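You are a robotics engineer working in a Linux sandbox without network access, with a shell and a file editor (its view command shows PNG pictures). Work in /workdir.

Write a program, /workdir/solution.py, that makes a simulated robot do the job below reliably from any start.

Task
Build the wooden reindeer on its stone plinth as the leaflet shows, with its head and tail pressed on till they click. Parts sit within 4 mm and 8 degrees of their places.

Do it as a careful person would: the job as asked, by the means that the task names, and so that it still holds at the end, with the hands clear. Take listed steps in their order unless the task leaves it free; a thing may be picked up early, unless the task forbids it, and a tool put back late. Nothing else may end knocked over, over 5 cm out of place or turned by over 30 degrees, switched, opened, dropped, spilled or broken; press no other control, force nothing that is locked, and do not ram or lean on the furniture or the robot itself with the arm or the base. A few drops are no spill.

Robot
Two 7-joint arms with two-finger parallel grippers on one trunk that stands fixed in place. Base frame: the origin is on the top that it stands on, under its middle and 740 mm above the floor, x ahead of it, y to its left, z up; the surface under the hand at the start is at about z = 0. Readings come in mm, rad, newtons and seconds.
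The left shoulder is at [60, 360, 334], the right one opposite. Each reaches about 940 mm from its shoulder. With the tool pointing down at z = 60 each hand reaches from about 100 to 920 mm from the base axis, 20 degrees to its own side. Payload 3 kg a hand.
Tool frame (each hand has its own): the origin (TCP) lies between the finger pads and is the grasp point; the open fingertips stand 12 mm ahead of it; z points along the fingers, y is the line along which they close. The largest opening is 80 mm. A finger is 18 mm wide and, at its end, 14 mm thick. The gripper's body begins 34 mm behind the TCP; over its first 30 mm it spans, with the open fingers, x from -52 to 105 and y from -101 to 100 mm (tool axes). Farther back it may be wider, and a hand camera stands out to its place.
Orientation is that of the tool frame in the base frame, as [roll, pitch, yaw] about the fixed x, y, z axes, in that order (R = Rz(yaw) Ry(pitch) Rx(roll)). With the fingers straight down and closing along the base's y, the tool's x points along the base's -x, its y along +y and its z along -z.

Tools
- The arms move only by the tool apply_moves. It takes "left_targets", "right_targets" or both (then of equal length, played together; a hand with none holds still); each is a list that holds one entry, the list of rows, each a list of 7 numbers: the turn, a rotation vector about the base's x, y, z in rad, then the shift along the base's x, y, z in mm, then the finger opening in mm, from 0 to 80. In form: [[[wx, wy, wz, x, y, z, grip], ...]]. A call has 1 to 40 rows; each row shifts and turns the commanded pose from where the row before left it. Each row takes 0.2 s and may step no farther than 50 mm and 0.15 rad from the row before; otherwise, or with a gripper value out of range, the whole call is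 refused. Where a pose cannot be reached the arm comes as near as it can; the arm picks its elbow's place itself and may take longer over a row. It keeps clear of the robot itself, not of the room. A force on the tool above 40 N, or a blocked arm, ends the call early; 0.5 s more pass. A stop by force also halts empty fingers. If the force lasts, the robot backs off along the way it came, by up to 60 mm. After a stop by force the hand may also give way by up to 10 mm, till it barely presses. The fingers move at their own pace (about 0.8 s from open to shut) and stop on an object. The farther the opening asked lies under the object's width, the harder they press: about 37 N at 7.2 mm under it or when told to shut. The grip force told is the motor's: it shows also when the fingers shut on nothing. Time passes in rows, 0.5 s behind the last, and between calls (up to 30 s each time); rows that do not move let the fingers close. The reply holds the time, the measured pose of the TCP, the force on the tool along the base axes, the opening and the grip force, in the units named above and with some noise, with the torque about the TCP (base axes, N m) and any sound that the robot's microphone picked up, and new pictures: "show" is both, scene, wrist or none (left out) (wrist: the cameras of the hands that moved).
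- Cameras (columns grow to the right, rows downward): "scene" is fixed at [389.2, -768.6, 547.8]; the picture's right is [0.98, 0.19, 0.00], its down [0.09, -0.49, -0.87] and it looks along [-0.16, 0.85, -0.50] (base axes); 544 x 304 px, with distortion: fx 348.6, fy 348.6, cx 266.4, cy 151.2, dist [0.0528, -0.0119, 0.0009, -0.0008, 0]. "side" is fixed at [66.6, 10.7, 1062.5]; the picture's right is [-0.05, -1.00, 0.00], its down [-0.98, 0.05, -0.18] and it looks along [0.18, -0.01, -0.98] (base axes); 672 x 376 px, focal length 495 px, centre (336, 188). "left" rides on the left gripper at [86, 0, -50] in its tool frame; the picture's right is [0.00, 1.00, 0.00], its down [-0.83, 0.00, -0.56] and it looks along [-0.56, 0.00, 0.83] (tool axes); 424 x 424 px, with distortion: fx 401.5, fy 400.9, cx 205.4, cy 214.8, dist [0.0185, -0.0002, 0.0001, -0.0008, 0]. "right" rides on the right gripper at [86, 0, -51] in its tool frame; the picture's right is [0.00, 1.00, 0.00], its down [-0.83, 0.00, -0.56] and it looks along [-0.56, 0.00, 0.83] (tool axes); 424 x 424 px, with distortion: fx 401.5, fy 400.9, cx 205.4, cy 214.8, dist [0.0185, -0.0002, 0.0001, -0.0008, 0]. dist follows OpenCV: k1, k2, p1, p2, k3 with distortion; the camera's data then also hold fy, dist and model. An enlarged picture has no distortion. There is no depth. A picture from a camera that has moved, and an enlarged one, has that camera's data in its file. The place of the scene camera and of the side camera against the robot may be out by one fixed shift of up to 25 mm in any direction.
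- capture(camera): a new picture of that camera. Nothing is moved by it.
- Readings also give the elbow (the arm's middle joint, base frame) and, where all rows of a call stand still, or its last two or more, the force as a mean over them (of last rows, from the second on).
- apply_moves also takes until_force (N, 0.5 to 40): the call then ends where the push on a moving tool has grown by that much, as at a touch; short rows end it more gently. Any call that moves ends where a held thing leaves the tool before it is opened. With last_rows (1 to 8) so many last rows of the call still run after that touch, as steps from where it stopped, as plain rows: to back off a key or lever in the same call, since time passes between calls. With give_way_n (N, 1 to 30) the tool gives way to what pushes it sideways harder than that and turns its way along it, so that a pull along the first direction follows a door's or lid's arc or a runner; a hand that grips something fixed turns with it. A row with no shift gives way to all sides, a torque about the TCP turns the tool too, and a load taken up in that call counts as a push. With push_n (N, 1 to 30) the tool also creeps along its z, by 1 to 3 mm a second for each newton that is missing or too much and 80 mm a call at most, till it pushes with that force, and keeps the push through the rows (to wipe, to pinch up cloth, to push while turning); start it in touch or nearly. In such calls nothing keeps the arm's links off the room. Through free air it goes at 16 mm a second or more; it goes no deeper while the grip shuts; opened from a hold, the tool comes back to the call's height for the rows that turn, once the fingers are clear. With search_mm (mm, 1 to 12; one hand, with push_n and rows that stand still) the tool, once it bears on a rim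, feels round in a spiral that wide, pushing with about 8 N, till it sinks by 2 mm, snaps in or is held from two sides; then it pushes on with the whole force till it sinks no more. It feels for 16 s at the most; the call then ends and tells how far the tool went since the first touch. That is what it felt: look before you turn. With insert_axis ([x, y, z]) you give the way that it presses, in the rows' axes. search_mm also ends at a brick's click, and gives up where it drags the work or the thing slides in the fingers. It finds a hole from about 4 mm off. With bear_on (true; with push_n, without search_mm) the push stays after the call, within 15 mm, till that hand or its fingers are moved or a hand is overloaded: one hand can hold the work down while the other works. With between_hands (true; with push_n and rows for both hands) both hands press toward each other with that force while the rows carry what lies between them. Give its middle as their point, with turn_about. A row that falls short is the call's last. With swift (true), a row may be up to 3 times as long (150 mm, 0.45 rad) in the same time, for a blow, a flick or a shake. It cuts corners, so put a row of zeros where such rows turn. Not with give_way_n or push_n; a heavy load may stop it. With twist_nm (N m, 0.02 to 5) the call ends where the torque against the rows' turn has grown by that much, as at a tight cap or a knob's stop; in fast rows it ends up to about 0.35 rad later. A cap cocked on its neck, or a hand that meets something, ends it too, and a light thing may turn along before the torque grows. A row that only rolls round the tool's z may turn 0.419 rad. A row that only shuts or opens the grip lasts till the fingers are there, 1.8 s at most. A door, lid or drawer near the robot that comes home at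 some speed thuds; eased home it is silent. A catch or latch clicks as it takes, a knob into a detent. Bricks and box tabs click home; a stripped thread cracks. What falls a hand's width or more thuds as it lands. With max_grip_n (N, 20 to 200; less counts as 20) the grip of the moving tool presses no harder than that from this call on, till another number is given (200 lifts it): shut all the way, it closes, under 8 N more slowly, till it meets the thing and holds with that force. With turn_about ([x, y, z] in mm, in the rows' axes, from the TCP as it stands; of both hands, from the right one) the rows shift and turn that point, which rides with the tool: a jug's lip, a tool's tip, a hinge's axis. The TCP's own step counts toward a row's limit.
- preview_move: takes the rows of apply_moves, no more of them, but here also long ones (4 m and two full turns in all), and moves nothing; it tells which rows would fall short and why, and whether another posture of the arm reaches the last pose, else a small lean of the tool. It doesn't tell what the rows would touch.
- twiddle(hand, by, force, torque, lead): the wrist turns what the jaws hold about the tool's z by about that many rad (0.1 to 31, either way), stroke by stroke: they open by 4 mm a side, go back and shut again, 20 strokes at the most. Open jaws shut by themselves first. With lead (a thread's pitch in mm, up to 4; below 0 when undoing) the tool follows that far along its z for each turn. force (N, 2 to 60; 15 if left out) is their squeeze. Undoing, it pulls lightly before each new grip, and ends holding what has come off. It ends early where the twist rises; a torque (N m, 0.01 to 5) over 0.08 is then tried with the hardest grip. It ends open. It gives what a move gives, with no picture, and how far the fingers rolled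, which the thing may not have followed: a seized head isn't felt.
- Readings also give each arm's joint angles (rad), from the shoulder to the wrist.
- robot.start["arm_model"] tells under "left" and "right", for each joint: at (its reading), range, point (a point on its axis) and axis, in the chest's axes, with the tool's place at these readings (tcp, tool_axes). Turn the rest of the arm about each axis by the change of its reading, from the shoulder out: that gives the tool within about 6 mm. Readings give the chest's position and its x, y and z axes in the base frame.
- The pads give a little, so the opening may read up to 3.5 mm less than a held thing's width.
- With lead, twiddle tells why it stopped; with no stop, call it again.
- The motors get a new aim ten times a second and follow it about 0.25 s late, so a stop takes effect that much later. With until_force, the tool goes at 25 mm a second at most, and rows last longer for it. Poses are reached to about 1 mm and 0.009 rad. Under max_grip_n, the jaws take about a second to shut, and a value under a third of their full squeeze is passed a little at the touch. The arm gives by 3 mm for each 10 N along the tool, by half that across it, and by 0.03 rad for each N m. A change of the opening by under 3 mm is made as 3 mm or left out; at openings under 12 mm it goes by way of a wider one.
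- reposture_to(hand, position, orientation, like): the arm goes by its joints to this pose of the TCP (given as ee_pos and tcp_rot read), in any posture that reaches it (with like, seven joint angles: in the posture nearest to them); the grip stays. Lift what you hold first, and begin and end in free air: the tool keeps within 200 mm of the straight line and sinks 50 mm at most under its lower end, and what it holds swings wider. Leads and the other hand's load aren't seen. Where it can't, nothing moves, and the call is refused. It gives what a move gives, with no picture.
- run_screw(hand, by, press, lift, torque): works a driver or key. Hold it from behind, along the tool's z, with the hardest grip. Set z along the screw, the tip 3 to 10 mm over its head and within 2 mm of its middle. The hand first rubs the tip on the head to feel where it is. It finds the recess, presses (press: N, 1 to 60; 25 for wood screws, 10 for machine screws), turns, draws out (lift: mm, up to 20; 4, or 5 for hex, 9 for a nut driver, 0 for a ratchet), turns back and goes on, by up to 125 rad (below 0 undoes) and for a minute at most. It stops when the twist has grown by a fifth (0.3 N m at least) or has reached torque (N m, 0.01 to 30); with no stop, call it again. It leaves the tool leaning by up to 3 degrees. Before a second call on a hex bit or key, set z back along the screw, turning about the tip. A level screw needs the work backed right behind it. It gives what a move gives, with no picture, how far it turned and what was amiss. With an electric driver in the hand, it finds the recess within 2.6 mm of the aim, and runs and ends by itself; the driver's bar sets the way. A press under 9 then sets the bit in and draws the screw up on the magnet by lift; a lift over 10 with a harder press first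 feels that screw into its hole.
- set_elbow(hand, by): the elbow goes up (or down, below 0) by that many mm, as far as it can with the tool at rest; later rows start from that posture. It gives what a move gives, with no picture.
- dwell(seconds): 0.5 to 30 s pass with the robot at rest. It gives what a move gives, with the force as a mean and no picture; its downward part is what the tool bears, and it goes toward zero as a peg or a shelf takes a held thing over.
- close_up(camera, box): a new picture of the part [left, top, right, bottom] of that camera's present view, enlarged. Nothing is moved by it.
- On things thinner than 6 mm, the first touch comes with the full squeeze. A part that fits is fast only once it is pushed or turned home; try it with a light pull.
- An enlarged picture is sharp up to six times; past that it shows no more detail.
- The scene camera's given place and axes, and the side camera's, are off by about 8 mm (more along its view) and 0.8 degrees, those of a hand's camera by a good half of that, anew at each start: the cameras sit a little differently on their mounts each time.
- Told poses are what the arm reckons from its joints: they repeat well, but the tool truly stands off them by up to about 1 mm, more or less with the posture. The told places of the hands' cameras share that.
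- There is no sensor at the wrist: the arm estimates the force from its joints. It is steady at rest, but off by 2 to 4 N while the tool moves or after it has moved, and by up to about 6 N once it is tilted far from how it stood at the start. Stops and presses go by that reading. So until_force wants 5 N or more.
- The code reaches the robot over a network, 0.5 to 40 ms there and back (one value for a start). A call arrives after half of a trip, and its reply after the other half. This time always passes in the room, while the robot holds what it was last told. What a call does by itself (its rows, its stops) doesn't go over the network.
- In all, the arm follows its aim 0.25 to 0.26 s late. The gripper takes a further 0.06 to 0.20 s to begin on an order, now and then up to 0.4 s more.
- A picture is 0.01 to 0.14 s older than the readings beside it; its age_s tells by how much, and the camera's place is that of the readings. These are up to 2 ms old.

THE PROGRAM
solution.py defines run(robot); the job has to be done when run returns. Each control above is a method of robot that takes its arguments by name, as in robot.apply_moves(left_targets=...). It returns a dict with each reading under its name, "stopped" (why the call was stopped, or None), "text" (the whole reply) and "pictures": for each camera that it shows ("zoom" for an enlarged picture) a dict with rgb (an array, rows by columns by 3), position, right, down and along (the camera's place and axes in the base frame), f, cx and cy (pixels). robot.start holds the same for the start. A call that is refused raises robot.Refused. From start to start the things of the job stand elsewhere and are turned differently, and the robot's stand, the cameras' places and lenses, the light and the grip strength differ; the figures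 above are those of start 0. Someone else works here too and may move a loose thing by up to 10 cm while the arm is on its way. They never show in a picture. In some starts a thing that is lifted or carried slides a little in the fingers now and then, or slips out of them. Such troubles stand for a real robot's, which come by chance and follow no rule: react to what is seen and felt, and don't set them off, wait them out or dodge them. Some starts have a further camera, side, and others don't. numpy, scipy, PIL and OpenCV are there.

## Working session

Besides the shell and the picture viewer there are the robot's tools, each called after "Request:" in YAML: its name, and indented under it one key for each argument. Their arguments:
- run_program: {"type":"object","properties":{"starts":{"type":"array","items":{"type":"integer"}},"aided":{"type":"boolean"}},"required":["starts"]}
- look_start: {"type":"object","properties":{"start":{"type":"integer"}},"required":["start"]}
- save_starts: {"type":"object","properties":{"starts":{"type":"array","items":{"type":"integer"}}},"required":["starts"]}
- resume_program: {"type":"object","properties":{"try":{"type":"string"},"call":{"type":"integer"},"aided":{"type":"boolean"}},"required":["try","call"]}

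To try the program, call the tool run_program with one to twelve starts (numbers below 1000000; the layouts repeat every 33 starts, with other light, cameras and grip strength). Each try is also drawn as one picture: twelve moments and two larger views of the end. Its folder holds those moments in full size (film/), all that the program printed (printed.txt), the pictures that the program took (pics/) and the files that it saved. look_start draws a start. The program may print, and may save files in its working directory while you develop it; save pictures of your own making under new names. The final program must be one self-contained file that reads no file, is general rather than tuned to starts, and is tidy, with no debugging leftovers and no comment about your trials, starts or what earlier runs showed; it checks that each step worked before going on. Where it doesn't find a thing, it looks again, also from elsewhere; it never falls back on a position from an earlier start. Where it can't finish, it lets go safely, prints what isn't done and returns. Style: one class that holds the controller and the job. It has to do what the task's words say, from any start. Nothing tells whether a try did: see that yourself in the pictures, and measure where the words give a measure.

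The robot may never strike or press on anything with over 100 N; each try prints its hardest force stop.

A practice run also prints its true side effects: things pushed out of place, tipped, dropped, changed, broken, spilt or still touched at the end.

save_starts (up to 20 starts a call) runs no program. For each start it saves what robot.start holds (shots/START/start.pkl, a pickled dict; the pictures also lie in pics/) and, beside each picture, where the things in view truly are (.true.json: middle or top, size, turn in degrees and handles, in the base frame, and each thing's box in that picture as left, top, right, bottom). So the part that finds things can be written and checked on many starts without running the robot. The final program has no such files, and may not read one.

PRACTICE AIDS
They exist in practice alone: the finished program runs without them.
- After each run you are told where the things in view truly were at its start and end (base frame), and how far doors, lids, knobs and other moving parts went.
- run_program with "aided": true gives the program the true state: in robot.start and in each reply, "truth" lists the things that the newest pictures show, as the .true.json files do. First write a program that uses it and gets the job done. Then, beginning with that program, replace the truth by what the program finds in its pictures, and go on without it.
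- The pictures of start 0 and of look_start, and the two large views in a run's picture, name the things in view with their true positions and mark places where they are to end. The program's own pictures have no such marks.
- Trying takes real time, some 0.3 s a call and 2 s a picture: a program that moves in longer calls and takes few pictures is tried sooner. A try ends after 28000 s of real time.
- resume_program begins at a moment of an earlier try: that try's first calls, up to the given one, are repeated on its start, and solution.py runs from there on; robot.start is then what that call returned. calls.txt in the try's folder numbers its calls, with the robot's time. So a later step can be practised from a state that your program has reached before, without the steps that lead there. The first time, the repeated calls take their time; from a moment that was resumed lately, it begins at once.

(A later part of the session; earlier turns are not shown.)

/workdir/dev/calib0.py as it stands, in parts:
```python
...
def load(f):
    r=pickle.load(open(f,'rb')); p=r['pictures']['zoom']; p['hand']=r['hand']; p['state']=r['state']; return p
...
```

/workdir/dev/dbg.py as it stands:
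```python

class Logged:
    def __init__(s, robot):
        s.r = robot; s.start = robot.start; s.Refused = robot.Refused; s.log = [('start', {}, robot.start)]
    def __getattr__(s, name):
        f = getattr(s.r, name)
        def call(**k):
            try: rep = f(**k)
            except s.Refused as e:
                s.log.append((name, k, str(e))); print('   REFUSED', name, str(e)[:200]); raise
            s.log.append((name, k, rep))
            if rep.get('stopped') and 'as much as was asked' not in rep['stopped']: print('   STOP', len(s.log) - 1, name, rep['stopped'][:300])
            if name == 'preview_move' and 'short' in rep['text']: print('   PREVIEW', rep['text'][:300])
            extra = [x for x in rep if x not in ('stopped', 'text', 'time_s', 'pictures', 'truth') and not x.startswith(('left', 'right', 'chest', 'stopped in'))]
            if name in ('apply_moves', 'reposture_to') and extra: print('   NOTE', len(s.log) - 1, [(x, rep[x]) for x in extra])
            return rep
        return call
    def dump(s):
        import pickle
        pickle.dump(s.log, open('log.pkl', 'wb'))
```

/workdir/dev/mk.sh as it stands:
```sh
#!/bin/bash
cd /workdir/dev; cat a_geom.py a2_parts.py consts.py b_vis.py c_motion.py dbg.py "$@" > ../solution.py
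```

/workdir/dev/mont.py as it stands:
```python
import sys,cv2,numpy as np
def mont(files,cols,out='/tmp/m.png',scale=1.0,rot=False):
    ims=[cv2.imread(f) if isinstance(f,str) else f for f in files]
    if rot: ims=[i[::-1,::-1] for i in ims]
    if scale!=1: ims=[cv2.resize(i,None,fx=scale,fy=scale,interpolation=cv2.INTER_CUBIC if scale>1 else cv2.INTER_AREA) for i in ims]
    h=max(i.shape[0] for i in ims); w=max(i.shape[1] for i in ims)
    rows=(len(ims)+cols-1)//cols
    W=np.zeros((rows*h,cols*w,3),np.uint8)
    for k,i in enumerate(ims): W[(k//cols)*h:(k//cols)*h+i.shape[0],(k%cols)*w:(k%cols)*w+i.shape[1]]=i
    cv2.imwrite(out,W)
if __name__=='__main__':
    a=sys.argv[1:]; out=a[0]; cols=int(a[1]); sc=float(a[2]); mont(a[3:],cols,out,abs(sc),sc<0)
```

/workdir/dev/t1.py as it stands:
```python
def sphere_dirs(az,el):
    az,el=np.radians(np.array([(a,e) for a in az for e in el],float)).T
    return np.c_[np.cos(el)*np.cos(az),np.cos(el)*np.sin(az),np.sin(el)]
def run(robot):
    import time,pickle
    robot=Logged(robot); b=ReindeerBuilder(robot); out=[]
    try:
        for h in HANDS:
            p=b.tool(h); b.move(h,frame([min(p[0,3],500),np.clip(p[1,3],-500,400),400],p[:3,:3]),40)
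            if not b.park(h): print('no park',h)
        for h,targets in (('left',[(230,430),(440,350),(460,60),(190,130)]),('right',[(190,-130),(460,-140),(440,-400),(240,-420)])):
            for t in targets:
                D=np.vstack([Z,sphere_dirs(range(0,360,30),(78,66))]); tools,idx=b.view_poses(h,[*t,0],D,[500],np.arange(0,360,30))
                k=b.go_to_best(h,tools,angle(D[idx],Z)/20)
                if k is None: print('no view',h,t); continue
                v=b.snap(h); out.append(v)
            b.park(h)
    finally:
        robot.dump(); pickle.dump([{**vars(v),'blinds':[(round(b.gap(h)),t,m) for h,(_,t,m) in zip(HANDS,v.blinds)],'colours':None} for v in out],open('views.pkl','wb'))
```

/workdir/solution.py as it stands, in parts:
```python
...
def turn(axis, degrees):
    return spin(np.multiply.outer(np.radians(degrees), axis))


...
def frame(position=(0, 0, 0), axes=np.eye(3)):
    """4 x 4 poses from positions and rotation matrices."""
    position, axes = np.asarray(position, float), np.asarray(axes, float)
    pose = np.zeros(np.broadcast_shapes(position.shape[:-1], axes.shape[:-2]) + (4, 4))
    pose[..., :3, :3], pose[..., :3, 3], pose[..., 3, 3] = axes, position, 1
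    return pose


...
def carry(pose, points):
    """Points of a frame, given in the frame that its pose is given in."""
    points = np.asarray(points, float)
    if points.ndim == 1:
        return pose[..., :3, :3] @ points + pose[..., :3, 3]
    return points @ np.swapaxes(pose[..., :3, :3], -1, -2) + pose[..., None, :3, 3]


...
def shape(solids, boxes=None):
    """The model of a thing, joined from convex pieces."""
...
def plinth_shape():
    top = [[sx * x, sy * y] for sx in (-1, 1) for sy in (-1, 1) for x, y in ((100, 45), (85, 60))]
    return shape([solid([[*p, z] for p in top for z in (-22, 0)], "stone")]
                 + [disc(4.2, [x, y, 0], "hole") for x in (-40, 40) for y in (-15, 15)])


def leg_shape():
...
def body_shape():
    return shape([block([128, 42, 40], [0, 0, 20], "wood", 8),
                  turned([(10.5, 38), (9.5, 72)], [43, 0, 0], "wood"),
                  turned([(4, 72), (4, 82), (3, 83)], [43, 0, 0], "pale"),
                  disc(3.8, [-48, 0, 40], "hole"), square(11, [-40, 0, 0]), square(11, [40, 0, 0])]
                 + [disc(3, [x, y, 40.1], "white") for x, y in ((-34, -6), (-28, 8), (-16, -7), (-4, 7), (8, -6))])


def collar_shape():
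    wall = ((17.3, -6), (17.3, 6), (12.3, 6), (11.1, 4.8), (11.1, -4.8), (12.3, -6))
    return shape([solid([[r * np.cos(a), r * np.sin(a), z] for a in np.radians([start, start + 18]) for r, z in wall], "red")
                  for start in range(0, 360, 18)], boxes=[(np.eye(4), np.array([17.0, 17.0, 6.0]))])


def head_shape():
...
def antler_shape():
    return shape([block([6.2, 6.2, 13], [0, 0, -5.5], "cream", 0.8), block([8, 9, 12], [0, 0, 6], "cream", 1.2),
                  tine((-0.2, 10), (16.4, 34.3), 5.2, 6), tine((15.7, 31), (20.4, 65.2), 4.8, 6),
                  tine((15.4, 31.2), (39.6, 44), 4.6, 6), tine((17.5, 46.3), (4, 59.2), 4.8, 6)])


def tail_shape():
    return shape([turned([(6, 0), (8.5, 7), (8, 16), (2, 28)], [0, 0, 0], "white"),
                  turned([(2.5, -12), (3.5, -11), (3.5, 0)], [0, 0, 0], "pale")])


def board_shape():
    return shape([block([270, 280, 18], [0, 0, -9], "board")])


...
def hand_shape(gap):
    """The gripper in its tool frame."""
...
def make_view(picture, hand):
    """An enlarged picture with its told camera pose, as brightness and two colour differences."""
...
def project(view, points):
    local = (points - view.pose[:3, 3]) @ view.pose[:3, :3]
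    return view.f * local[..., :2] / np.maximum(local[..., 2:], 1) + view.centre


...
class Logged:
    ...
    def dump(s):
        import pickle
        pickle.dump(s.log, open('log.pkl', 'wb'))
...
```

Request:
run_program:
  starts: [34,35,36,37,38,41,43,46,48,51,52,53]
  aided: true

```text
start 34: the program ran to its end; ended at 24 s after 22 calls; force stops 0; side effects: none; picture: runs/009_start34/film.png
truly, at the start (base frame, mm): stone plinth middle [408.0, -31.0, 11.0], turned 171.0 degrees; leg pair middle [267.0, 212.0, 53.0], turned -78.0 degrees; leg pair middle [252.0, 280.0, 53.0], turned -78.0 degrees; reindeer body middle [381.0, 320.0, 60.0], turned -163.0 degrees; red collar middle [311.0, -153.0, 17.0], turned -10.0 degrees; antler middle [380.0, -233.0, 44.0], turned -99.0 degrees; antler middle [371.0, -292.0, 44.0], turned -99.0 degrees; reindeer head middle [269.0, -303.0, 34.0], turned -99.0 degrees; white tail middle [341.0, -358.0, 26.0], turned -99.0 degrees; reindeer leaflet middle [615.0, 275.0, 133.0], turned -90.0 degrees; second reindeer parts board middle [353.0, -314.0, 13.0], turned -99.0 degrees; first reindeer parts board middle [333.0, 312.0, 9.0], turned -78.0 degrees
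truly, at the end (base frame, mm): stone plinth middle [408.0, -31.0, 11.0], turned 171.0 degrees; leg pair middle [267.0, 212.0, 53.0], turned -78.0 degrees; leg pair middle [252.0, 280.0, 53.0], turned -78.0 degrees; reindeer body middle [381.0, 320.0, 60.0], turned -163.0 degrees; red collar middle [311.0, -153.0, 17.0], turned -10.0 degrees; antler middle [380.0, -233.0, 44.0], turned -99.0 degrees; antler middle [371.0, -292.0, 44.0], turned -99.0 degrees; reindeer head middle [269.0, -303.0, 34.0], turned -99.0 degrees; white tail middle [341.0, -358.0, 26.0], turned -99.0 degrees

start 35: the program ran to its end; ended at 25 s after 22 calls; force stops 0; side effects: none; picture: runs/009_start35/film.png
truly, at the start (base frame, mm): stone plinth middle [371.0, -29.0, 11.0], turned -127.0 degrees; leg pair middle [261.0, 187.0, 53.0], turned -90.0 degrees; leg pair middle [133.0, 164.0, 8.0], turned -54.0 degrees; reindeer body middle [322.0, 305.0, 60.0], turned -17.0 degrees; red collar middle [141.0, -233.0, 17.0], turned 52.0 degrees; antler middle [304.0, -235.0, 44.0], turned -93.0 degrees; antler middle [301.0, -295.0, 44.0], turned -93.0 degrees; reindeer head middle [201.0, -317.0, 34.0], turned -93.0 degrees; white tail middle [339.0, -489.0, 8.0], turned -17.0 degrees; reindeer leaflet middle [621.0, 233.0, 133.0], turned -91.0 degrees; second reindeer parts board middle [286.0, -319.0, 13.0], turned -93.0 degrees; first reindeer parts board middle [346.0, 273.0, 9.0], turned -90.0 degrees
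truly, at the end (base frame, mm): stone plinth middle [371.0, -29.0, 11.0], turned -127.0 degrees; leg pair middle [261.0, 187.0, 53.0], turned -90.0 degrees; leg pair middle [133.0, 164.0, 8.0], turned -54.0 degrees; reindeer body middle [322.0, 305.0, 60.0], turned -17.0 degrees; red collar middle [141.0, -233.0, 17.0], turned 52.0 degrees; antler middle [304.0, -235.0, 44.0], turned -93.0 degrees; antler middle [301.0, -295.0, 44.0], turned -93.0 degrees; reindeer head middle [201.0, -317.0, 34.0], turned -93.0 degrees; white tail middle [339.0, -489.0, 8.0], turned -17.0 degrees
   NOTE 1 [('head pan, tilt', [0.03, 1.161])]
   NOTE 2 [('head pan, tilt', [0.03, 1.161])]
   NOTE 3 [('head pan, tilt', [0.03, 1.161])]
   NOTE 4 [('head pan, tilt', [0.03, 1.161])]
   NOTE 5 [('head pan, tilt', [0.03, 1.161])]
   NOTE 7 [('head pan, tilt', [0.03, 1.161])]
   NOTE 9 [('head pan, tilt', [0.03, 1.161])]
   NOTE 11 [('head pan, tilt', [0.03, 1.161])]
   NOTE 13 [('head pan, tilt', [0.03, 1.161])]
   NOTE 14 [('head pan, tilt', [0.03, 1.161])]
   NOTE 16 [('head pan, tilt', [0.03, 1.161])]
   NOTE 18 [('head pan, tilt', [0.03, 1.161])]
   NOTE 20 [('head pan, tilt', [0.03, 1.161])]
   NOTE 22 [('head pan, tilt', [0.03, 1.161])]

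start 36: the program ran to its end; ended at 26 s after 22 calls; force stops 0; side effects: none; picture: runs/009_start36/film.png
truly, at the start (base frame, mm): stone plinth middle [384.0, -73.0, 11.0], turned -3.0 degrees; leg pair middle [265.0, 144.0, 53.0], turned -90.0 degrees; leg pair middle [146.0, 243.0, 8.0], turned -5.0 degrees; reindeer body middle [412.0, 178.0, 60.0], turned -54.0 degrees; red collar middle [225.0, -180.0, 6.0], turned 24.0 degrees; antler middle [349.0, -263.0, 44.0], turned -87.0 degrees; antler middle [352.0, -323.0, 44.0], turned -87.0 degrees; reindeer head middle [254.0, -354.0, 34.0], turned -87.0 degrees; white tail middle [441.0, -193.0, 8.0], turned -31.0 degrees; reindeer leaflet middle [619.0, 204.0, 133.0], turned -91.0 degrees; second reindeer parts board middle [339.0, -349.0, 13.0], turned -87.0 degrees; first reindeer parts board middle [350.0, 230.0, 9.0], turned -90.0 degrees
truly, at the end (base frame, mm): stone plinth middle [384.0, -73.0, 11.0], turned -3.0 degrees; leg pair middle [265.0, 144.0, 53.0], turned -90.0 degrees; leg pair middle [146.0, 243.0, 8.0], turned -5.0 degrees; reindeer body middle [412.0, 178.0, 60.0], turned -54.0 degrees; red collar middle [225.0, -180.0, 6.0], turned 24.0 degrees; antler middle [349.0, -263.0, 44.0], turned -87.0 degrees; antler middle [352.0, -323.0, 44.0], turned -87.0 degrees; reindeer head middle [254.0, -354.0, 34.0], turned -87.0 degrees; white tail middle [441.0, -193.0, 8.0], turned -31.0 degrees

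start 37: the program ran to its end; ended at 24 s after 22 calls; force stops 0; side effects: none; picture: runs/009_start37/film.png
truly, at the start (base frame, mm): stone plinth middle [363.0, -98.0, 11.0], turned -176.0 degrees; leg pair middle [261.0, 188.0, 53.0], turned -93.0 degrees; leg pair middle [147.0, 193.0, 8.0], turned -50.0 degrees; reindeer body middle [338.0, 257.0, 60.0], turned 92.0 degrees; red collar middle [290.0, -223.0, 17.0], turned 27.0 degrees; antler middle [397.0, -342.0, 44.0], turned -119.0 degrees; antler middle [368.0, -395.0, 44.0], turned -119.0 degrees; reindeer head middle [268.0, -371.0, 34.0], turned -119.0 degrees; white tail middle [317.0, -447.0, 26.0], turned -119.0 degrees; second reindeer parts board middle [343.0, -410.0, 13.0], turned -119.0 degrees; reindeer leaflet middle [620.0, 242.0, 133.0], turned -89.0 degrees
truly, at the end (base frame, mm): stone plinth middle [363.0, -98.0, 11.0], turned -176.0 degrees; leg pair middle [261.0, 188.0, 53.0], turned -93.0 degrees; leg pair middle [147.0, 193.0, 8.0], turned -50.0 degrees; reindeer body middle [338.0, 257.0, 60.0], turned 92.0 degrees; red collar middle [290.0, -223.0, 17.0], turned 27.0 degrees; antler middle [397.0, -342.0, 44.0], turned -119.0 degrees; antler middle [368.0, -395.0, 44.0], turned -119.0 degrees; reindeer head middle [268.0, -371.0, 34.0], turned -119.0 degrees; white tail middle [317.0, -447.0, 26.0], turned -119.0 degrees

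start 38: the program ran to its end; ended at 24 s after 22 calls; force stops 0; side effects: none; picture: runs/009_start38/film.png
truly, at the start (base frame, mm): stone plinth middle [320.0, 72.0, 11.0], turned 110.0 degrees; leg pair middle [138.0, 234.0, 8.0], turned 146.0 degrees; leg pair middle [259.0, 363.0, 53.0], turned -90.0 degrees; reindeer body middle [435.0, 352.0, 60.0], turned -164.0 degrees; red collar middle [128.0, -129.0, 16.0], turned 170.0 degrees; antler middle [297.0, -132.0, 44.0], turned -81.0 degrees; antler middle [306.0, -191.0, 44.0], turned -81.0 degrees; reindeer head middle [213.0, -234.0, 34.0], turned -81.0 degrees; white tail middle [370.0, -386.0, 8.0], turned -3.0 degrees; reindeer leaflet middle [625.0, 349.0, 133.0], turned -90.0 degrees; second reindeer parts board middle [296.0, -218.0, 13.0], turned -81.0 degrees; first reindeer parts board middle [344.0, 378.0, 9.0], turned -90.0 degrees
truly, at the end (base frame, mm): stone plinth middle [320.0, 72.0, 11.0], turned 110.0 degrees; leg pair middle [138.0, 234.0, 8.0], turned 146.0 degrees; leg pair middle [259.0, 363.0, 53.0], turned -90.0 degrees; reindeer body middle [435.0, 352.0, 60.0], turned -164.0 degrees; red collar middle [128.0, -129.0, 16.0], turned 170.0 degrees; antler middle [297.0, -132.0, 44.0], turned -81.0 degrees; antler middle [306.0, -191.0, 44.0], turned -81.0 degrees; reindeer head middle [213.0, -234.0, 34.0], turned -81.0 degrees; white tail middle [370.0, -386.0, 8.0], turned -3.0 degrees
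   NOTE 1 [('head pan, tilt', [-0.002, 1.073])]
   NOTE 2 [('head pan, tilt', [-0.002, 1.073])]
   NOTE 3 [('head pan, tilt', [-0.002, 1.073])]
   NOTE 4 [('head pan, tilt', [-0.002, 1.073])]
   NOTE 5 [('head pan, tilt', [-0.002, 1.073])]
   NOTE 7 [('head pan, tilt', [-0.002, 1.073])]
   NOTE 9 [('head pan, tilt', [-0.002, 1.073])]
   NOTE 11 [('head pan, tilt', [-0.002, 1.073])]
   NOTE 13 [('head pan, tilt', [-0.002, 1.073])]
   NOTE 14 [('head pan, tilt', [-0.002, 1.073])]
   NOTE 16 [('head pan, tilt', [-0.002, 1.073])]
   NOTE 18 [('head pan, tilt', [-0.002, 1.073])]
   NOTE 20 [('head pan, tilt', [-0.002, 1.073])]
   NOTE 22 [('head pan, tilt', [-0.002, 1.073])]

start 41: the program ran to its end; ended at 25 s after 22 calls; force stops 0; side effects: none; picture: runs/009_start41/film.png
truly, at the start (base frame, mm): stone plinth middle [364.0, 177.0, 11.0], turned -104.0 degrees; leg pair middle [233.0, 433.0, 53.0], turned -97.0 degrees; leg pair middle [242.0, 502.0, 53.0], turned -97.0 degrees; reindeer body middle [419.0, 433.0, 60.0], turned -54.0 degrees; red collar middle [139.0, -183.0, 24.0], turned -158.0 degrees; antler middle [299.0, -30.0, 44.0], turned -93.0 degrees; antler middle [295.0, -90.0, 44.0], turned -93.0 degrees; reindeer head middle [195.0, -111.0, 34.0], turned -93.0 degrees; white tail middle [308.0, -285.0, 8.0], turned 173.0 degrees; reindeer leaflet middle [614.0, 429.0, 133.0], turned -88.0 degrees; first reindeer parts board middle [328.0, 506.0, 9.0], turned -97.0 degrees
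truly, at the end (base frame, mm): stone plinth middle [364.0, 177.0, 11.0], turned -104.0 degrees; leg pair middle [233.0, 433.0, 53.0], turned -97.0 degrees; leg pair middle [242.0, 502.0, 53.0], turned -97.0 degrees; reindeer body middle [419.0, 433.0, 60.0], turned -54.0 degrees; red collar middle [139.0, -183.0, 24.0], turned -158.0 degrees; antler middle [299.0, -30.0, 44.0], turned -93.0 degrees; antler middle [295.0, -90.0, 44.0], turned -93.0 degrees; reindeer head middle [195.0, -111.0, 34.0], turned -93.0 degrees; white tail middle [308.0, -285.0, 8.0], turned 173.0 degrees
   NOTE 1 [('head pan, tilt', [0.049, 1.1])]
   NOTE 2 [('head pan, tilt', [0.049, 1.1])]
   NOTE 3 [('head pan, tilt', [0.049, 1.1])]
   NOTE 4 [('head pan, tilt', [0.049, 1.1])]
   NOTE 5 [('head pan, tilt', [0.049, 1.1])]
   NOTE 7 [('head pan, tilt', [0.049, 1.1])]
   NOTE 9 [('head pan, tilt', [0.049, 1.1])]
   NOTE 11 [('head pan, tilt', [0.049, 1.1])]
   NOTE 13 [('head pan, tilt', [0.049, 1.1])]
   NOTE 14 [('head pan, tilt', [0.049, 1.1])]
   NOTE 16 [('head pan, tilt', [0.049, 1.1])]
   NOTE 18 [('head pan, tilt', [0.049, 1.1])]
   NOTE 20 [('head pan, tilt', [0.049, 1.1])]
   NOTE 22 [('head pan, tilt', [0.049, 1.1])]

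start 43: the program ran to its end; ended at 26 s after 22 calls; force stops 0; side effects: none; picture: runs/009_start43/film.png
truly, at the start (base frame, mm): stone plinth middle [387.0, -60.0, 11.0], turned -160.0 degrees; leg pair middle [139.0, 205.0, 8.0], turned -78.0 degrees; leg pair middle [262.0, 305.0, 53.0], turned -90.0 degrees; reindeer body middle [394.0, 322.0, 60.0], turned -157.0 degrees; red collar middle [154.0, -210.0, 6.0], turned -19.0 degrees; antler middle [358.0, -247.0, 44.0], turned -84.0 degrees; antler middle [364.0, -307.0, 44.0], turned -84.0 degrees; reindeer head middle [268.0, -343.0, 34.0], turned -84.0 degrees; white tail middle [352.0, -378.0, 26.0], turned -84.0 degrees; reindeer leaflet middle [617.0, 207.0, 133.0], turned -91.0 degrees; second reindeer parts board middle [353.0, -333.0, 13.0], turned -84.0 degrees
truly, at the end (base frame, mm): stone plinth middle [387.0, -60.0, 11.0], turned -160.0 degrees; leg pair middle [139.0, 205.0, 8.0], turned -78.0 degrees; leg pair middle [262.0, 305.0, 53.0], turned -90.0 degrees; reindeer body middle [394.0, 322.0, 60.0], turned -157.0 degrees; red collar middle [154.0, -210.0, 6.0], turned -19.0 degrees; antler middle [358.0, -247.0, 44.0], turned -84.0 degrees; antler middle [364.0, -307.0, 44.0], turned -84.0 degrees; reindeer head middle [268.0, -343.0, 34.0], turned -84.0 degrees; white tail middle [352.0, -378.0, 26.0], turned -84.0 degrees

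start 46: the program ran to its end; ended at 22 s after 22 calls; force stops 0; side effects: none; picture: runs/009_start46/film.png
truly, at the start (base frame, mm): stone plinth middle [361.0, 41.0, 11.0], turned 117.0 degrees; leg pair middle [229.0, 332.0, 53.0], turned -99.0 degrees; leg pair middle [240.0, 401.0, 53.0], turned -99.0 degrees; reindeer body middle [395.0, 401.0, 60.0], turned -31.0 degrees; red collar middle [178.0, -255.0, 16.0], turned -145.0 degrees; antler middle [350.0, -155.0, 44.0], turned -93.0 degrees; antler middle [346.0, -215.0, 44.0], turned -93.0 degrees; reindeer head middle [246.0, -236.0, 34.0], turned -93.0 degrees; white tail middle [323.0, -284.0, 26.0], turned -93.0 degrees; reindeer leaflet middle [606.0, 319.0, 133.0], turned -92.0 degrees; second reindeer parts board middle [331.0, -239.0, 13.0], turned -93.0 degrees; first reindeer parts board middle [326.0, 403.0, 9.0], turned -99.0 degrees
truly, at the end (base frame, mm): stone plinth middle [361.0, 41.0, 11.0], turned 117.0 degrees; leg pair middle [229.0, 332.0, 53.0], turned -99.0 degrees; leg pair middle [240.0, 401.0, 53.0], turned -99.0 degrees; reindeer body middle [395.0, 401.0, 60.0], turned -31.0 degrees; red collar middle [178.0, -255.0, 16.0], turned -145.0 degrees; antler middle [350.0, -155.0, 44.0], turned -93.0 degrees; antler middle [346.0, -215.0, 44.0], turned -93.0 degrees; reindeer head middle [246.0, -236.0, 34.0], turned -93.0 degrees; white tail middle [323.0, -284.0, 26.0], turned -93.0 degrees

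start 48: the program ran to its end; ended at 23 s after 22 calls; force stops 0; side effects: none; picture: runs/009_start48/film.png
truly, at the start (base frame, mm): stone plinth middle [386.0, -87.0, 11.0], turned -14.0 degrees; leg pair middle [131.0, 188.0, 8.0], turned -144.0 degrees; leg pair middle [270.0, 257.0, 53.0], turned -92.0 degrees; reindeer body middle [415.0, 257.0, 60.0], turned -28.0 degrees; red collar middle [288.0, -242.0, 24.0], turned 169.0 degrees; antler middle [377.0, -292.0, 44.0], turned -106.0 degrees; antler middle [361.0, -350.0, 44.0], turned -106.0 degrees; reindeer head middle [258.0, -349.0, 34.0], turned -106.0 degrees; white tail middle [323.0, -412.0, 26.0], turned -106.0 degrees; second reindeer parts board middle [340.0, -370.0, 13.0], turned -106.0 degrees; reindeer leaflet middle [614.0, 251.0, 133.0], turned -89.0 degrees
truly, at the end (base frame, mm): stone plinth middle [386.0, -87.0, 11.0], turned -14.0 degrees; leg pair middle [131.0, 188.0, 8.0], turned -144.0 degrees; leg pair middle [270.0, 257.0, 53.0], turned -92.0 degrees; reindeer body middle [415.0, 257.0, 60.0], turned -28.0 degrees; red collar middle [288.0, -242.0, 24.0], turned 169.0 degrees; antler middle [377.0, -292.0, 44.0], turned -106.0 degrees; antler middle [361.0, -350.0, 44.0], turned -106.0 degrees; reindeer head middle [258.0, -349.0, 34.0], turned -106.0 degrees; white tail middle [323.0, -412.0, 26.0], turned -106.0 degrees

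start 51: the program ran to its end; ended at 24 s after 22 calls; force stops 0; side effects: none; picture: runs/009_start51/film.png
truly, at the start (base frame, mm): stone plinth middle [514.0, -19.0, 11.0], turned -180.0 degrees; leg pair middle [272.0, 249.0, 53.0], turned -89.0 degrees; leg pair middle [88.0, 220.0, 8.0], turned 81.0 degrees; reindeer body middle [387.0, 219.0, 60.0], turned 167.0 degrees; red collar middle [165.0, -269.0, 6.0], turned -171.0 degrees; antler middle [358.0, -172.0, 44.0], turned -81.0 degrees; antler middle [368.0, -231.0, 44.0], turned -81.0 degrees; reindeer head middle [273.0, -272.0, 34.0], turned -81.0 degrees; white tail middle [359.0, -303.0, 26.0], turned -81.0 degrees; reindeer leaflet middle [615.0, 275.0, 133.0], turned -90.0 degrees; second reindeer parts board middle [357.0, -258.0, 13.0], turned -81.0 degrees
truly, at the end (base frame, mm): stone plinth middle [514.0, -19.0, 11.0], turned -180.0 degrees; leg pair middle [272.0, 249.0, 53.0], turned -89.0 degrees; leg pair middle [88.0, 220.0, 8.0], turned 81.0 degrees; reindeer body middle [387.0, 219.0, 60.0], turned 167.0 degrees; red collar middle [165.0, -269.0, 6.0], turned -171.0 degrees; antler middle [358.0, -172.0, 44.0], turned -81.0 degrees; antler middle [368.0, -231.0, 44.0], turned -81.0 degrees; reindeer head middle [273.0, -272.0, 34.0], turned -81.0 degrees; white tail middle [359.0, -303.0, 26.0], turned -81.0 degrees

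start 52: the program ran to its end; ended at 26 s after 22 calls; force stops 0; side effects: none; picture: runs/009_start52/film.png
truly, at the start (base frame, mm): stone plinth middle [412.0, 199.0, 11.0], turned 105.0 degrees; leg pair middle [243.0, 415.0, 53.0], turned -85.0 degrees; leg pair middle [237.0, 484.0, 53.0], turned -85.0 degrees; reindeer body middle [307.0, 542.0, 60.0], turned 0.0 degrees; red collar middle [151.0, -83.0, 6.0], turned 57.0 degrees; antler middle [364.0, -2.0, 44.0], turned -89.0 degrees; antler middle [365.0, -62.0, 44.0], turned -89.0 degrees; reindeer head middle [266.0, -89.0, 34.0], turned -89.0 degrees; white tail middle [347.0, -132.0, 26.0], turned -89.0 degrees; reindeer leaflet middle [615.0, 434.0, 133.0], turned -88.0 degrees; first reindeer parts board middle [320.0, 507.0, 9.0], turned -85.0 degrees; second reindeer parts board middle [351.0, -87.0, 13.0], turned -89.0 degrees
truly, at the end (base frame, mm): stone plinth middle [412.0, 199.0, 11.0], turned 105.0 degrees; leg pair middle [243.0, 415.0, 53.0], turned -85.0 degrees; leg pair middle [237.0, 484.0, 53.0], turned -85.0 degrees; reindeer body middle [307.0, 542.0, 60.0], turned 0.0 degrees; red collar middle [151.0, -83.0, 6.0], turned 57.0 degrees; antler middle [364.0, -2.0, 44.0], turned -89.0 degrees; antler middle [365.0, -62.0, 44.0], turned -89.0 degrees; reindeer head middle [266.0, -89.0, 34.0], turned -89.0 degrees; white tail middle [347.0, -132.0, 26.0], turned -89.0 degrees

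start 53: the program ran to its end; ended at 25 s after 22 calls; force stops 0; side effects: none; picture: runs/009_start53/film.png
truly, at the start (base frame, mm): stone plinth middle [394.0, -56.0, 11.0], turned 120.0 degrees; leg pair middle [218.0, 231.0, 53.0], turned -106.0 degrees; leg pair middle [238.0, 299.0, 53.0], turned -106.0 degrees; reindeer body middle [310.0, 169.0, 60.0], turned -119.0 degrees; red collar middle [252.0, -464.0, 24.0], turned -164.0 degrees; antler middle [369.0, -298.0, 44.0], turned -98.0 degrees; antler middle [361.0, -357.0, 44.0], turned -98.0 degrees; reindeer head middle [259.0, -371.0, 34.0], turned -98.0 degrees; white tail middle [332.0, -424.0, 26.0], turned -98.0 degrees; second reindeer parts board middle [343.0, -380.0, 13.0], turned -98.0 degrees; reindeer leaflet middle [620.0, 228.0, 133.0], turned -90.0 degrees
truly, at the end (base frame, mm): stone plinth middle [394.0, -56.0, 11.0], turned 120.0 degrees; leg pair middle [218.0, 231.0, 53.0], turned -106.0 degrees; leg pair middle [238.0, 299.0, 53.0], turned -106.0 degrees; reindeer body middle [310.0, 169.0, 60.0], turned -119.0 degrees; red collar middle [252.0, -464.0, 24.0], turned -164.0 degrees; antler middle [369.0, -298.0, 44.0], turned -98.0 degrees; antler middle [361.0, -357.0, 44.0], turned -98.0 degrees; reindeer head middle [259.0, -371.0, 34.0], turned -98.0 degrees; white tail middle [332.0, -424.0, 26.0], turned -98.0 degrees
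```

```bash
cd /workdir; sed -i "s/'stopped in'))/'stopped in', 'head pan'))/" dev/dbg.py; ./dev/mk.sh t1.py; python3 dev/mont.py /tmp/m.png 4 0.9 runs/009_start41/pics/*zoom*.png
```

```text
(no output)
```

Request:
run_program:
  starts: [10,26,28,7,24,30,31,12]
  aided: true

```text
start 10: the program ran to its end; ended at 25 s after 22 calls; force stops 0; side effects: none; picture: runs/010_start10/film.png
truly, at the start (base frame, mm): stone plinth middle [387.0, -60.0, 11.0], turned -160.0 degrees; leg pair middle [139.0, 205.0, 8.0], turned -78.0 degrees; leg pair middle [262.0, 305.0, 53.0], turned -90.0 degrees; reindeer body middle [394.0, 322.0, 60.0], turned -157.0 degrees; red collar middle [154.0, -210.0, 6.0], turned -19.0 degrees; antler middle [358.0, -247.0, 44.0], turned -84.0 degrees; antler middle [364.0, -307.0, 44.0], turned -84.0 degrees; reindeer head middle [268.0, -343.0, 34.0], turned -84.0 degrees; white tail middle [352.0, -378.0, 26.0], turned -84.0 degrees; reindeer leaflet middle [617.0, 207.0, 133.0], turned -91.0 degrees; second reindeer parts board middle [353.0, -333.0, 13.0], turned -84.0 degrees
truly, at the end (base frame, mm): stone plinth middle [387.0, -60.0, 11.0], turned -160.0 degrees; leg pair middle [139.0, 205.0, 8.0], turned -78.0 degrees; leg pair middle [262.0, 305.0, 53.0], turned -90.0 degrees; reindeer body middle [394.0, 322.0, 60.0], turned -157.0 degrees; red collar middle [154.0, -210.0, 6.0], turned -19.0 degrees; antler middle [358.0, -247.0, 44.0], turned -84.0 degrees; antler middle [364.0, -307.0, 44.0], turned -84.0 degrees; reindeer head middle [268.0, -343.0, 34.0], turned -84.0 degrees; white tail middle [352.0, -378.0, 26.0], turned -84.0 degrees

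start 26: the program ran to its end; ended at 24 s after 22 calls; force stops 0; side effects: none; picture: runs/010_start26/film.png
truly, at the start (base frame, mm): stone plinth middle [323.0, -4.0, 11.0], turned 171.0 degrees; leg pair middle [220.0, 225.0, 53.0], turned -98.0 degrees; leg pair middle [230.0, 294.0, 53.0], turned -98.0 degrees; reindeer body middle [363.0, 311.0, 60.0], turned -5.0 degrees; red collar middle [220.0, -299.0, 24.0], turned 9.0 degrees; antler middle [364.0, -267.0, 44.0], turned -84.0 degrees; antler middle [370.0, -326.0, 44.0], turned -84.0 degrees; reindeer head middle [274.0, -363.0, 34.0], turned -84.0 degrees; white tail middle [359.0, -398.0, 26.0], turned -84.0 degrees; second reindeer parts board middle [359.0, -353.0, 13.0], turned -84.0 degrees; reindeer leaflet middle [620.0, 230.0, 133.0], turned -89.0 degrees
truly, at the end (base frame, mm): stone plinth middle [323.0, -4.0, 11.0], turned 171.0 degrees; leg pair middle [220.0, 225.0, 53.0], turned -98.0 degrees; leg pair middle [230.0, 294.0, 53.0], turned -98.0 degrees; reindeer body middle [363.0, 311.0, 60.0], turned -5.0 degrees; red collar middle [220.0, -299.0, 24.0], turned 9.0 degrees; antler middle [364.0, -267.0, 44.0], turned -84.0 degrees; antler middle [370.0, -326.0, 44.0], turned -84.0 degrees; reindeer head middle [274.0, -363.0, 34.0], turned -84.0 degrees; white tail middle [359.0, -398.0, 26.0], turned -84.0 degrees

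start 28: the program ran to its end; ended at 25 s after 22 calls; force stops 0; side effects: none; picture: runs/010_start28/film.png
truly, at the start (base frame, mm): stone plinth middle [386.0, -22.0, 11.0], turned 116.0 degrees; leg pair middle [269.0, 180.0, 53.0], turned -89.0 degrees; leg pair middle [268.0, 250.0, 53.0], turned -89.0 degrees; reindeer body middle [453.0, 214.0, 60.0], turned 62.0 degrees; red collar middle [166.0, -215.0, 6.0], turned -164.0 degrees; antler middle [362.0, -225.0, 44.0], turned -93.0 degrees; antler middle [359.0, -285.0, 44.0], turned -93.0 degrees; reindeer head middle [258.0, -306.0, 34.0], turned -93.0 degrees; white tail middle [335.0, -354.0, 26.0], turned -93.0 degrees; reindeer leaflet middle [615.0, 297.0, 133.0], turned -90.0 degrees; second reindeer parts board middle [343.0, -309.0, 13.0], turned -93.0 degrees; first reindeer parts board middle [353.0, 266.0, 9.0], turned -89.0 degrees
truly, at the end (base frame, mm): stone plinth middle [386.0, -22.0, 11.0], turned 116.0 degrees; leg pair middle [269.0, 180.0, 53.0], turned -89.0 degrees; leg pair middle [268.0, 250.0, 53.0], turned -89.0 degrees; reindeer body middle [453.0, 214.0, 60.0], turned 62.0 degrees; red collar middle [166.0, -215.0, 6.0], turned -164.0 degrees; antler middle [362.0, -225.0, 44.0], turned -93.0 degrees; antler middle [359.0, -285.0, 44.0], turned -93.0 degrees; reindeer head middle [258.0, -306.0, 34.0], turned -93.0 degrees; white tail middle [335.0, -354.0, 26.0], turned -93.0 degrees

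start 7: the program ran to its end; ended at 28 s after 22 calls; force stops 0; side effects: none; picture: runs/010_start7/film.png
truly, at the start (base frame, mm): stone plinth middle [405.0, -17.0, 11.0], turned -86.0 degrees; leg pair middle [234.0, 214.0, 53.0], turned -87.0 degrees; leg pair middle [229.0, 284.0, 53.0], turned -87.0 degrees; reindeer body middle [305.0, 348.0, 60.0], turned 2.0 degrees; red collar middle [162.0, -265.0, 6.0], turned 53.0 degrees; antler middle [362.0, -262.0, 44.0], turned -90.0 degrees; antler middle [362.0, -322.0, 44.0], turned -90.0 degrees; reindeer head middle [263.0, -349.0, 34.0], turned -90.0 degrees; white tail middle [420.0, -171.0, 8.0], turned 138.0 degrees; reindeer leaflet middle [617.0, 199.0, 133.0], turned -88.0 degrees; second reindeer parts board middle [348.0, -347.0, 13.0], turned -90.0 degrees
truly, at the end (base frame, mm): stone plinth middle [405.0, -17.0, 11.0], turned -86.0 degrees; leg pair middle [234.0, 214.0, 53.0], turned -87.0 degrees; leg pair middle [229.0, 284.0, 53.0], turned -87.0 degrees; reindeer body middle [305.0, 348.0, 60.0], turned 2.0 degrees; red collar middle [162.0, -265.0, 6.0], turned 53.0 degrees; antler middle [362.0, -262.0, 44.0], turned -90.0 degrees; antler middle [362.0, -322.0, 44.0], turned -90.0 degrees; reindeer head middle [263.0, -349.0, 34.0], turned -90.0 degrees; white tail middle [420.0, -171.0, 8.0], turned 138.0 degrees

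start 24: the program ran to its end; ended at 23 s after 22 calls; force stops 0; side effects: none; picture: runs/010_start24/film.png
truly, at the start (base frame, mm): stone plinth middle [388.0, 30.0, 11.0], turned -3.0 degrees; leg pair middle [233.0, 339.0, 53.0], turned -93.0 degrees; leg pair middle [100.0, 231.0, 8.0], turned -18.0 degrees; reindeer body middle [409.0, 443.0, 60.0], turned -113.0 degrees; red collar middle [152.0, -121.0, 6.0], turned -20.0 degrees; antler middle [349.0, -183.0, 44.0], turned -91.0 degrees; antler middle [348.0, -243.0, 44.0], turned -91.0 degrees; reindeer head middle [248.0, -268.0, 34.0], turned -91.0 degrees; white tail middle [368.0, -95.0, 8.0], turned -25.0 degrees; reindeer leaflet middle [615.0, 311.0, 133.0], turned -90.0 degrees; second reindeer parts board middle [333.0, -267.0, 13.0], turned -91.0 degrees
truly, at the end (base frame, mm): stone plinth middle [388.0, 30.0, 11.0], turned -3.0 degrees; leg pair middle [233.0, 339.0, 53.0], turned -93.0 degrees; leg pair middle [100.0, 231.0, 8.0], turned -18.0 degrees; reindeer body middle [409.0, 443.0, 60.0], turned -113.0 degrees; red collar middle [152.0, -121.0, 6.0], turned -20.0 degrees; antler middle [349.0, -183.0, 44.0], turned -91.0 degrees; antler middle [348.0, -243.0, 44.0], turned -91.0 degrees; reindeer head middle [248.0, -268.0, 34.0], turned -91.0 degrees; white tail middle [368.0, -95.0, 8.0], turned -25.0 degrees

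start 30: the program ran to its end; ended at 25 s after 22 calls; force stops 0; side effects: none; picture: runs/010_start30/film.png
truly, at the start (base frame, mm): stone plinth middle [349.0, 88.0, 11.0], turned 161.0 degrees; leg pair middle [241.0, 271.0, 53.0], turned -89.0 degrees; leg pair middle [240.0, 341.0, 53.0], turned -89.0 degrees; reindeer body middle [418.0, 304.0, 60.0], turned 109.0 degrees; red collar middle [190.0, -259.0, 16.0], turned -158.0 degrees; antler middle [356.0, -178.0, 44.0], turned -90.0 degrees; antler middle [357.0, -238.0, 44.0], turned -90.0 degrees; reindeer head middle [258.0, -265.0, 34.0], turned -90.0 degrees; white tail middle [321.0, -93.0, 8.0], turned 156.0 degrees; reindeer leaflet middle [591.0, 283.0, 133.0], turned -91.0 degrees; second reindeer parts board middle [343.0, -263.0, 13.0], turned -90.0 degrees; first reindeer parts board middle [324.0, 357.0, 9.0], turned -89.0 degrees
truly, at the end (base frame, mm): stone plinth middle [349.0, 88.0, 11.0], turned 161.0 degrees; leg pair middle [241.0, 271.0, 53.0], turned -89.0 degrees; leg pair middle [240.0, 341.0, 53.0], turned -89.0 degrees; reindeer body middle [418.0, 304.0, 60.0], turned 109.0 degrees; red collar middle [190.0, -259.0, 16.0], turned -158.0 degrees; antler middle [356.0, -178.0, 44.0], turned -90.0 degrees; antler middle [357.0, -238.0, 44.0], turned -90.0 degrees; reindeer head middle [258.0, -265.0, 34.0], turned -90.0 degrees; white tail middle [321.0, -93.0, 8.0], turned 156.0 degrees

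start 31: the program ran to its end; ended at 23 s after 22 calls; force stops 0; side effects: none; picture: runs/010_start31/film.png
truly, at the start (base frame, mm): stone plinth middle [319.0, 80.0, 11.0], turned 34.0 degrees; leg pair middle [203.0, 213.0, 8.0], turned -131.0 degrees; leg pair middle [262.0, 402.0, 53.0], turned -96.0 degrees; reindeer body middle [349.0, 398.0, 60.0], turned -73.0 degrees; red collar middle [182.0, -92.0, 17.0], turned -152.0 degrees; antler middle [295.0, -140.0, 44.0], turned -84.0 degrees; antler middle [301.0, -200.0, 44.0], turned -84.0 degrees; reindeer head middle [205.0, -236.0, 34.0], turned -84.0 degrees; white tail middle [353.0, -388.0, 8.0], turned 169.0 degrees; reindeer leaflet middle [619.0, 318.0, 133.0], turned -90.0 degrees; second reindeer parts board middle [289.0, -226.0, 13.0], turned -84.0 degrees; first reindeer parts board middle [348.0, 409.0, 9.0], turned -96.0 degrees
truly, at the end (base frame, mm): stone plinth middle [319.0, 80.0, 11.0], turned 34.0 degrees; leg pair middle [203.0, 213.0, 8.0], turned -131.0 degrees; leg pair middle [262.0, 402.0, 53.0], turned -96.0 degrees; reindeer body middle [349.0, 398.0, 60.0], turned -73.0 degrees; red collar middle [182.0, -92.0, 17.0], turned -152.0 degrees; antler middle [295.0, -140.0, 44.0], turned -84.0 degrees; antler middle [301.0, -200.0, 44.0], turned -84.0 degrees; reindeer head middle [205.0, -236.0, 34.0], turned -84.0 degrees; white tail middle [353.0, -388.0, 8.0], turned 169.0 degrees

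start 12: the program ran to its end; ended at 24 s after 22 calls; force stops 0; side effects: none; picture: runs/010_start12/film.png
truly, at the start (base frame, mm): stone plinth middle [388.0, -56.0, 11.0], turned -100.0 degrees; leg pair middle [256.0, 202.0, 53.0], turned -95.0 degrees; leg pair middle [105.0, 137.0, 8.0], turned 106.0 degrees; reindeer body middle [361.0, 144.0, 60.0], turned 37.0 degrees; red collar middle [154.0, -228.0, 6.0], turned -37.0 degrees; antler middle [366.0, -283.0, 44.0], turned -87.0 degrees; antler middle [368.0, -343.0, 44.0], turned -87.0 degrees; reindeer head middle [270.0, -374.0, 34.0], turned -87.0 degrees; white tail middle [352.0, -414.0, 26.0], turned -87.0 degrees; second reindeer parts board middle [355.0, -369.0, 13.0], turned -87.0 degrees; reindeer leaflet middle [617.0, 247.0, 133.0], turned -89.0 degrees
truly, at the end (base frame, mm): stone plinth middle [388.0, -56.0, 11.0], turned -100.0 degrees; leg pair middle [256.0, 202.0, 53.0], turned -95.0 degrees; leg pair middle [105.0, 137.0, 8.0], turned 106.0 degrees; reindeer body middle [361.0, 144.0, 60.0], turned 37.0 degrees; red collar middle [154.0, -228.0, 6.0], turned -37.0 degrees; antler middle [366.0, -283.0, 44.0], turned -87.0 degrees; antler middle [368.0, -343.0, 44.0], turned -87.0 degrees; reindeer head middle [270.0, -374.0, 34.0], turned -87.0 degrees; white tail middle [352.0, -414.0, 26.0], turned -87.0 degrees
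```

View /tmp/m.png

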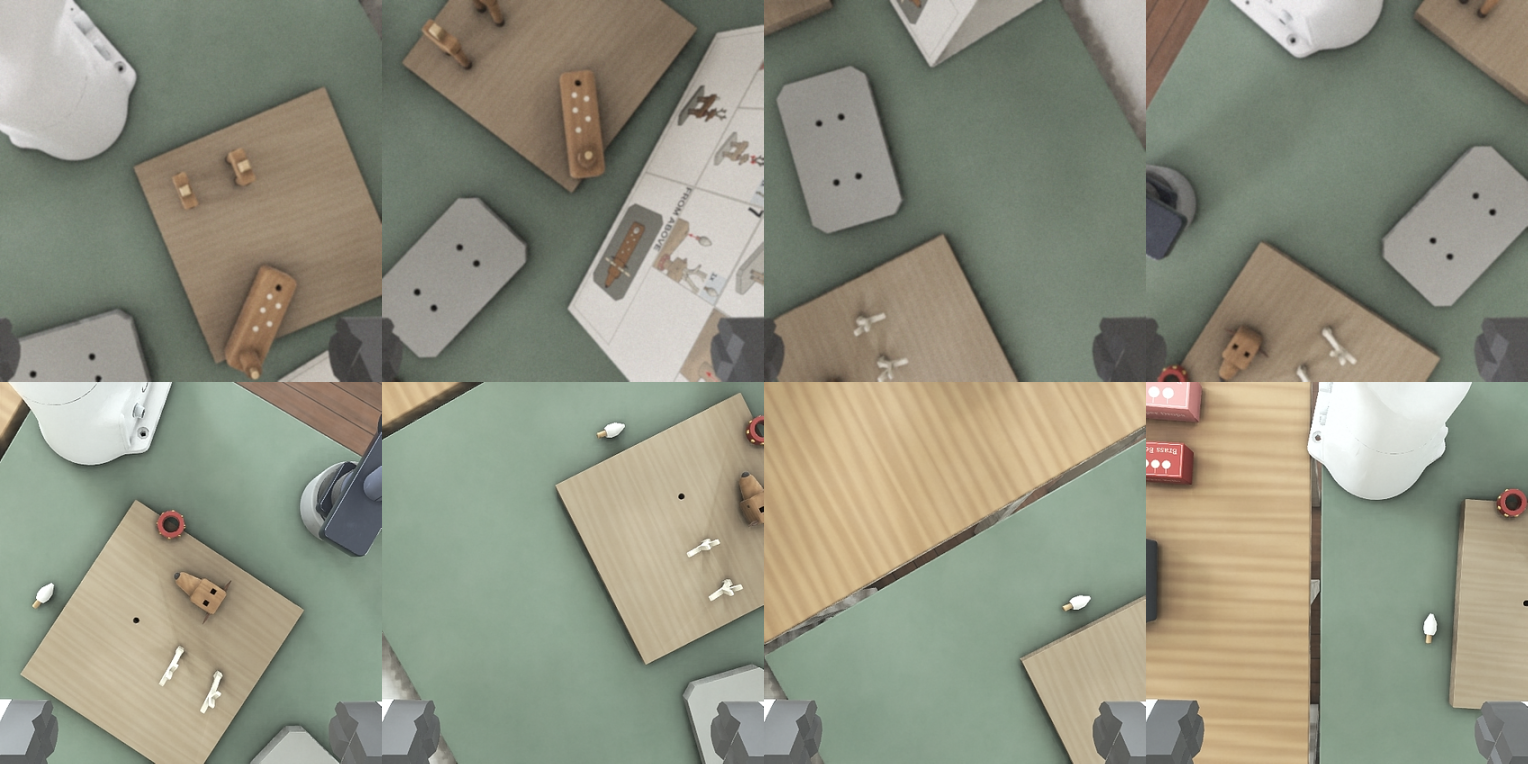

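```bash
cd /workdir; cat > dev/data.py <<'E'
import pickle,glob,json,sys,re
sys.path.insert(0,'/workdir')
from solution import *
import solution as S
np.set_printoptions(suppress=True,precision=2,linewidth=200)
NAMES={'stone plinth':'plinth','leg pair':'leg','reindeer body':'body','red collar':'collar','antler':'antler','reindeer head':'head','white tail':'tail','second reindeer parts board':'board','first reindeer parts board':'board'}
def truth(n):
    th={}
    for f in glob.glob(f'/workdir/shots/{n%33}/pics/*.true.json'):
        for t in json.load(open(f))['things']:
            if t['name'] in NAMES: th[(t['name'],tuple(t['centre']))]=dict(t,kind=NAMES[t['name']])
    return th
def surveys():
    for d in sorted(glob.glob('/workdir/runs/009_start*')+glob.glob('/workdir/runs/010_start*')):
        n=int(d.split('start')[1]); vs=[]
        for v in pickle.load(open(d+'/views.pkl','rb')):
            p=v['told']
            w=make_view(dict(rgb=v['rgb'],right=p[:3,0],down=p[:3,1],along=p[:3,2],position=p[:3,3],f=v['f'],cx=v['centre'][0],cy=v['centre'][1]),v['hand'])
            w.blinds=[(hand_shape(g),t,m) for g,t,m in v['blinds']]; vs.append(w)
        th=truth(n)
        for c in pickle.load(open(d+'/log.pkl','rb')):
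            if isinstance(c[2],dict) and 'truth' in c[2]:
                for t in c[2]['truth']:
                    if t['name'] in NAMES: th[(t['name'],tuple(t['centre']))]=dict(t,kind=NAMES[t['name']])
        yield n,d,vs,list(th.values())
E
cat > /tmp/cs.py <<'E'
import sys; sys.path.insert(0,'/workdir/dev')
from data import *
M=dict(plinth=plinth_shape(),leg=leg_shape(),body=body_shape(),collar=collar_shape(),head=head_shape(),antler=antler_shape(),tail=tail_shape(),board=board_shape())
def mask(v,m,pose,tones):
    im=np.zeros(v.rgb.shape[:2],np.uint8)
    for s in m.solids:
        if s.tone in tones: cv2.fillConvexPoly(im,cv2.convexHull(project(v,carry(pose,s.points)).astype(np.int32)),1)
    return im
rows=[]
for n,d,vs,th in surveys():
    for j,v in enumerate(vs):
        rgb=cv2.GaussianBlur(v.rgb.astype(np.float32),(0,0),1.0)+4
        L=np.log(rgb); F=np.dstack([L[...,0]-L[...,1],L[...,1]-L[...,2],L.mean(2)])
        g=(L[...,1]-(L[...,0]+L[...,2])/2>0.07)&(F[...,0]<-0.05)
        G=np.median(F[g],0); rows.append((n,j,'table',*G,0,0))
        for t in th:
            m=M[t['kind']]
            if t['tilt']>10: continue
            R=turn(Z,t['yaw']); c=np.array(t['centre'])
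            if t['kind']=='board': c[2]=9
            pose=frame(c-R@m.centre,R)
            mk=mask(v,m,pose,{'plinth':['stone'],'leg':['wood'],'body':['wood'],'head':['wood'],'collar':['red'],'antler':['cream'],'tail':['white'],'board':['board']}[t['kind']])
            mk[310:]=0
            if mk.sum()<80: continue
            # best shift by template on colour distance
            px=F[mk>0]
            if t['kind'] in('antler','tail'): px=px[px[:,2]>np.percentile(px[:,2],75)]
            if t['kind'] in('leg','collar'): px=px[px[:,0]>np.percentile(px[:,0],60)]
            rows.append((n,j,t['kind'],*(np.median(px,0)-G),*np.std(px,0)[:2]))
for k in ['table']+list(M):
    a=np.array([r[3:] for r in rows if r[2]==k]); print(k,len(a)); print(np.percentile(a,[1,10,50,90,99],axis=0).T[:3].round(2).tolist())
pickle.dump(rows,open('/tmp/rows.pkl','wb'))
im=np.full((700,1400,3),255,np.uint8)
C=dict(plinth=(90,90,90),leg=(0,120,255),body=(0,60,200),head=(0,180,255),collar=(0,0,255),antler=(200,200,0),tail=(255,0,255),board=(0,100,0))
for r in rows:
    if r[2]!='table':
        cv2.circle(im,(int(30+r[3]*600),int(600-r[4]*1000)),2,C[r[2]],-1)
        cv2.circle(im,(int(730+r[3]*600),int(400-r[5]*350)),2,C[r[2]],-1)
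cv2.imwrite('/tmp/m.png',im)
E
python3 /tmp/cs.py
```

```text
table 160
[[nan, nan, nan, nan, nan], [nan, nan, nan, nan, nan], [nan, nan, nan, nan, nan]]
plinth 73
[[nan, nan, nan, nan, nan], [nan, nan, nan, nan, nan], [nan, nan, nan, nan, nan]]
leg 81
[[nan, nan, nan, nan, nan], [nan, nan, nan, nan, nan], [nan, nan, nan, nan, nan]]
body 59
[[nan, nan, nan, nan, nan], [nan, nan, nan, nan, nan], [nan, nan, nan, nan, nan]]
collar 32
[[0.63, 0.7, 0.76, 0.81, 0.9], [-0.09, -0.08, -0.06, -0.03, -0.01], [-0.45, -0.37, -0.22, -0.11, -0.04]]
head 65
[[0.28, 0.31, 0.33, 0.35, 0.35], [0.09, 0.13, 0.15, 0.16, 0.17], [-0.46, -0.29, -0.06, 0.03, 0.1]]
antler 130
[[nan, nan, nan, nan, nan], [nan, nan, nan, nan, nan], [nan, nan, nan, nan, nan]]
tail 27
[[0.06, 0.06, 0.09, 0.13, 0.22], [-0.16, -0.13, -0.1, -0.06, 0.04], [0.29, 0.44, 0.59, 0.7, 0.73]]
board 172
[[nan, nan, nan, nan, nan], [nan, nan, nan, nan, nan], [nan, nan, nan, nan, nan]]
numpy/_core/fromnumeric.py:3860: RuntimeWarning: Mean of empty slice.
  return _methods._mean(a, axis=axis, dtype=dtype,
numpy/_core/_methods.py:136: RuntimeWarning: invalid value encountered in divide
  ret = um.true_divide(
Traceback (most recent call last):
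  File "/tmp/cs.py", line 37, in <module>
    cv2.circle(im,(int(30+r[3]*600),int(600-r[4]*1000)),2,C[r[2]],-1)
                   ~~~^^^^^^^^^^^^^
ValueError: cannot convert float NaN to integer
```

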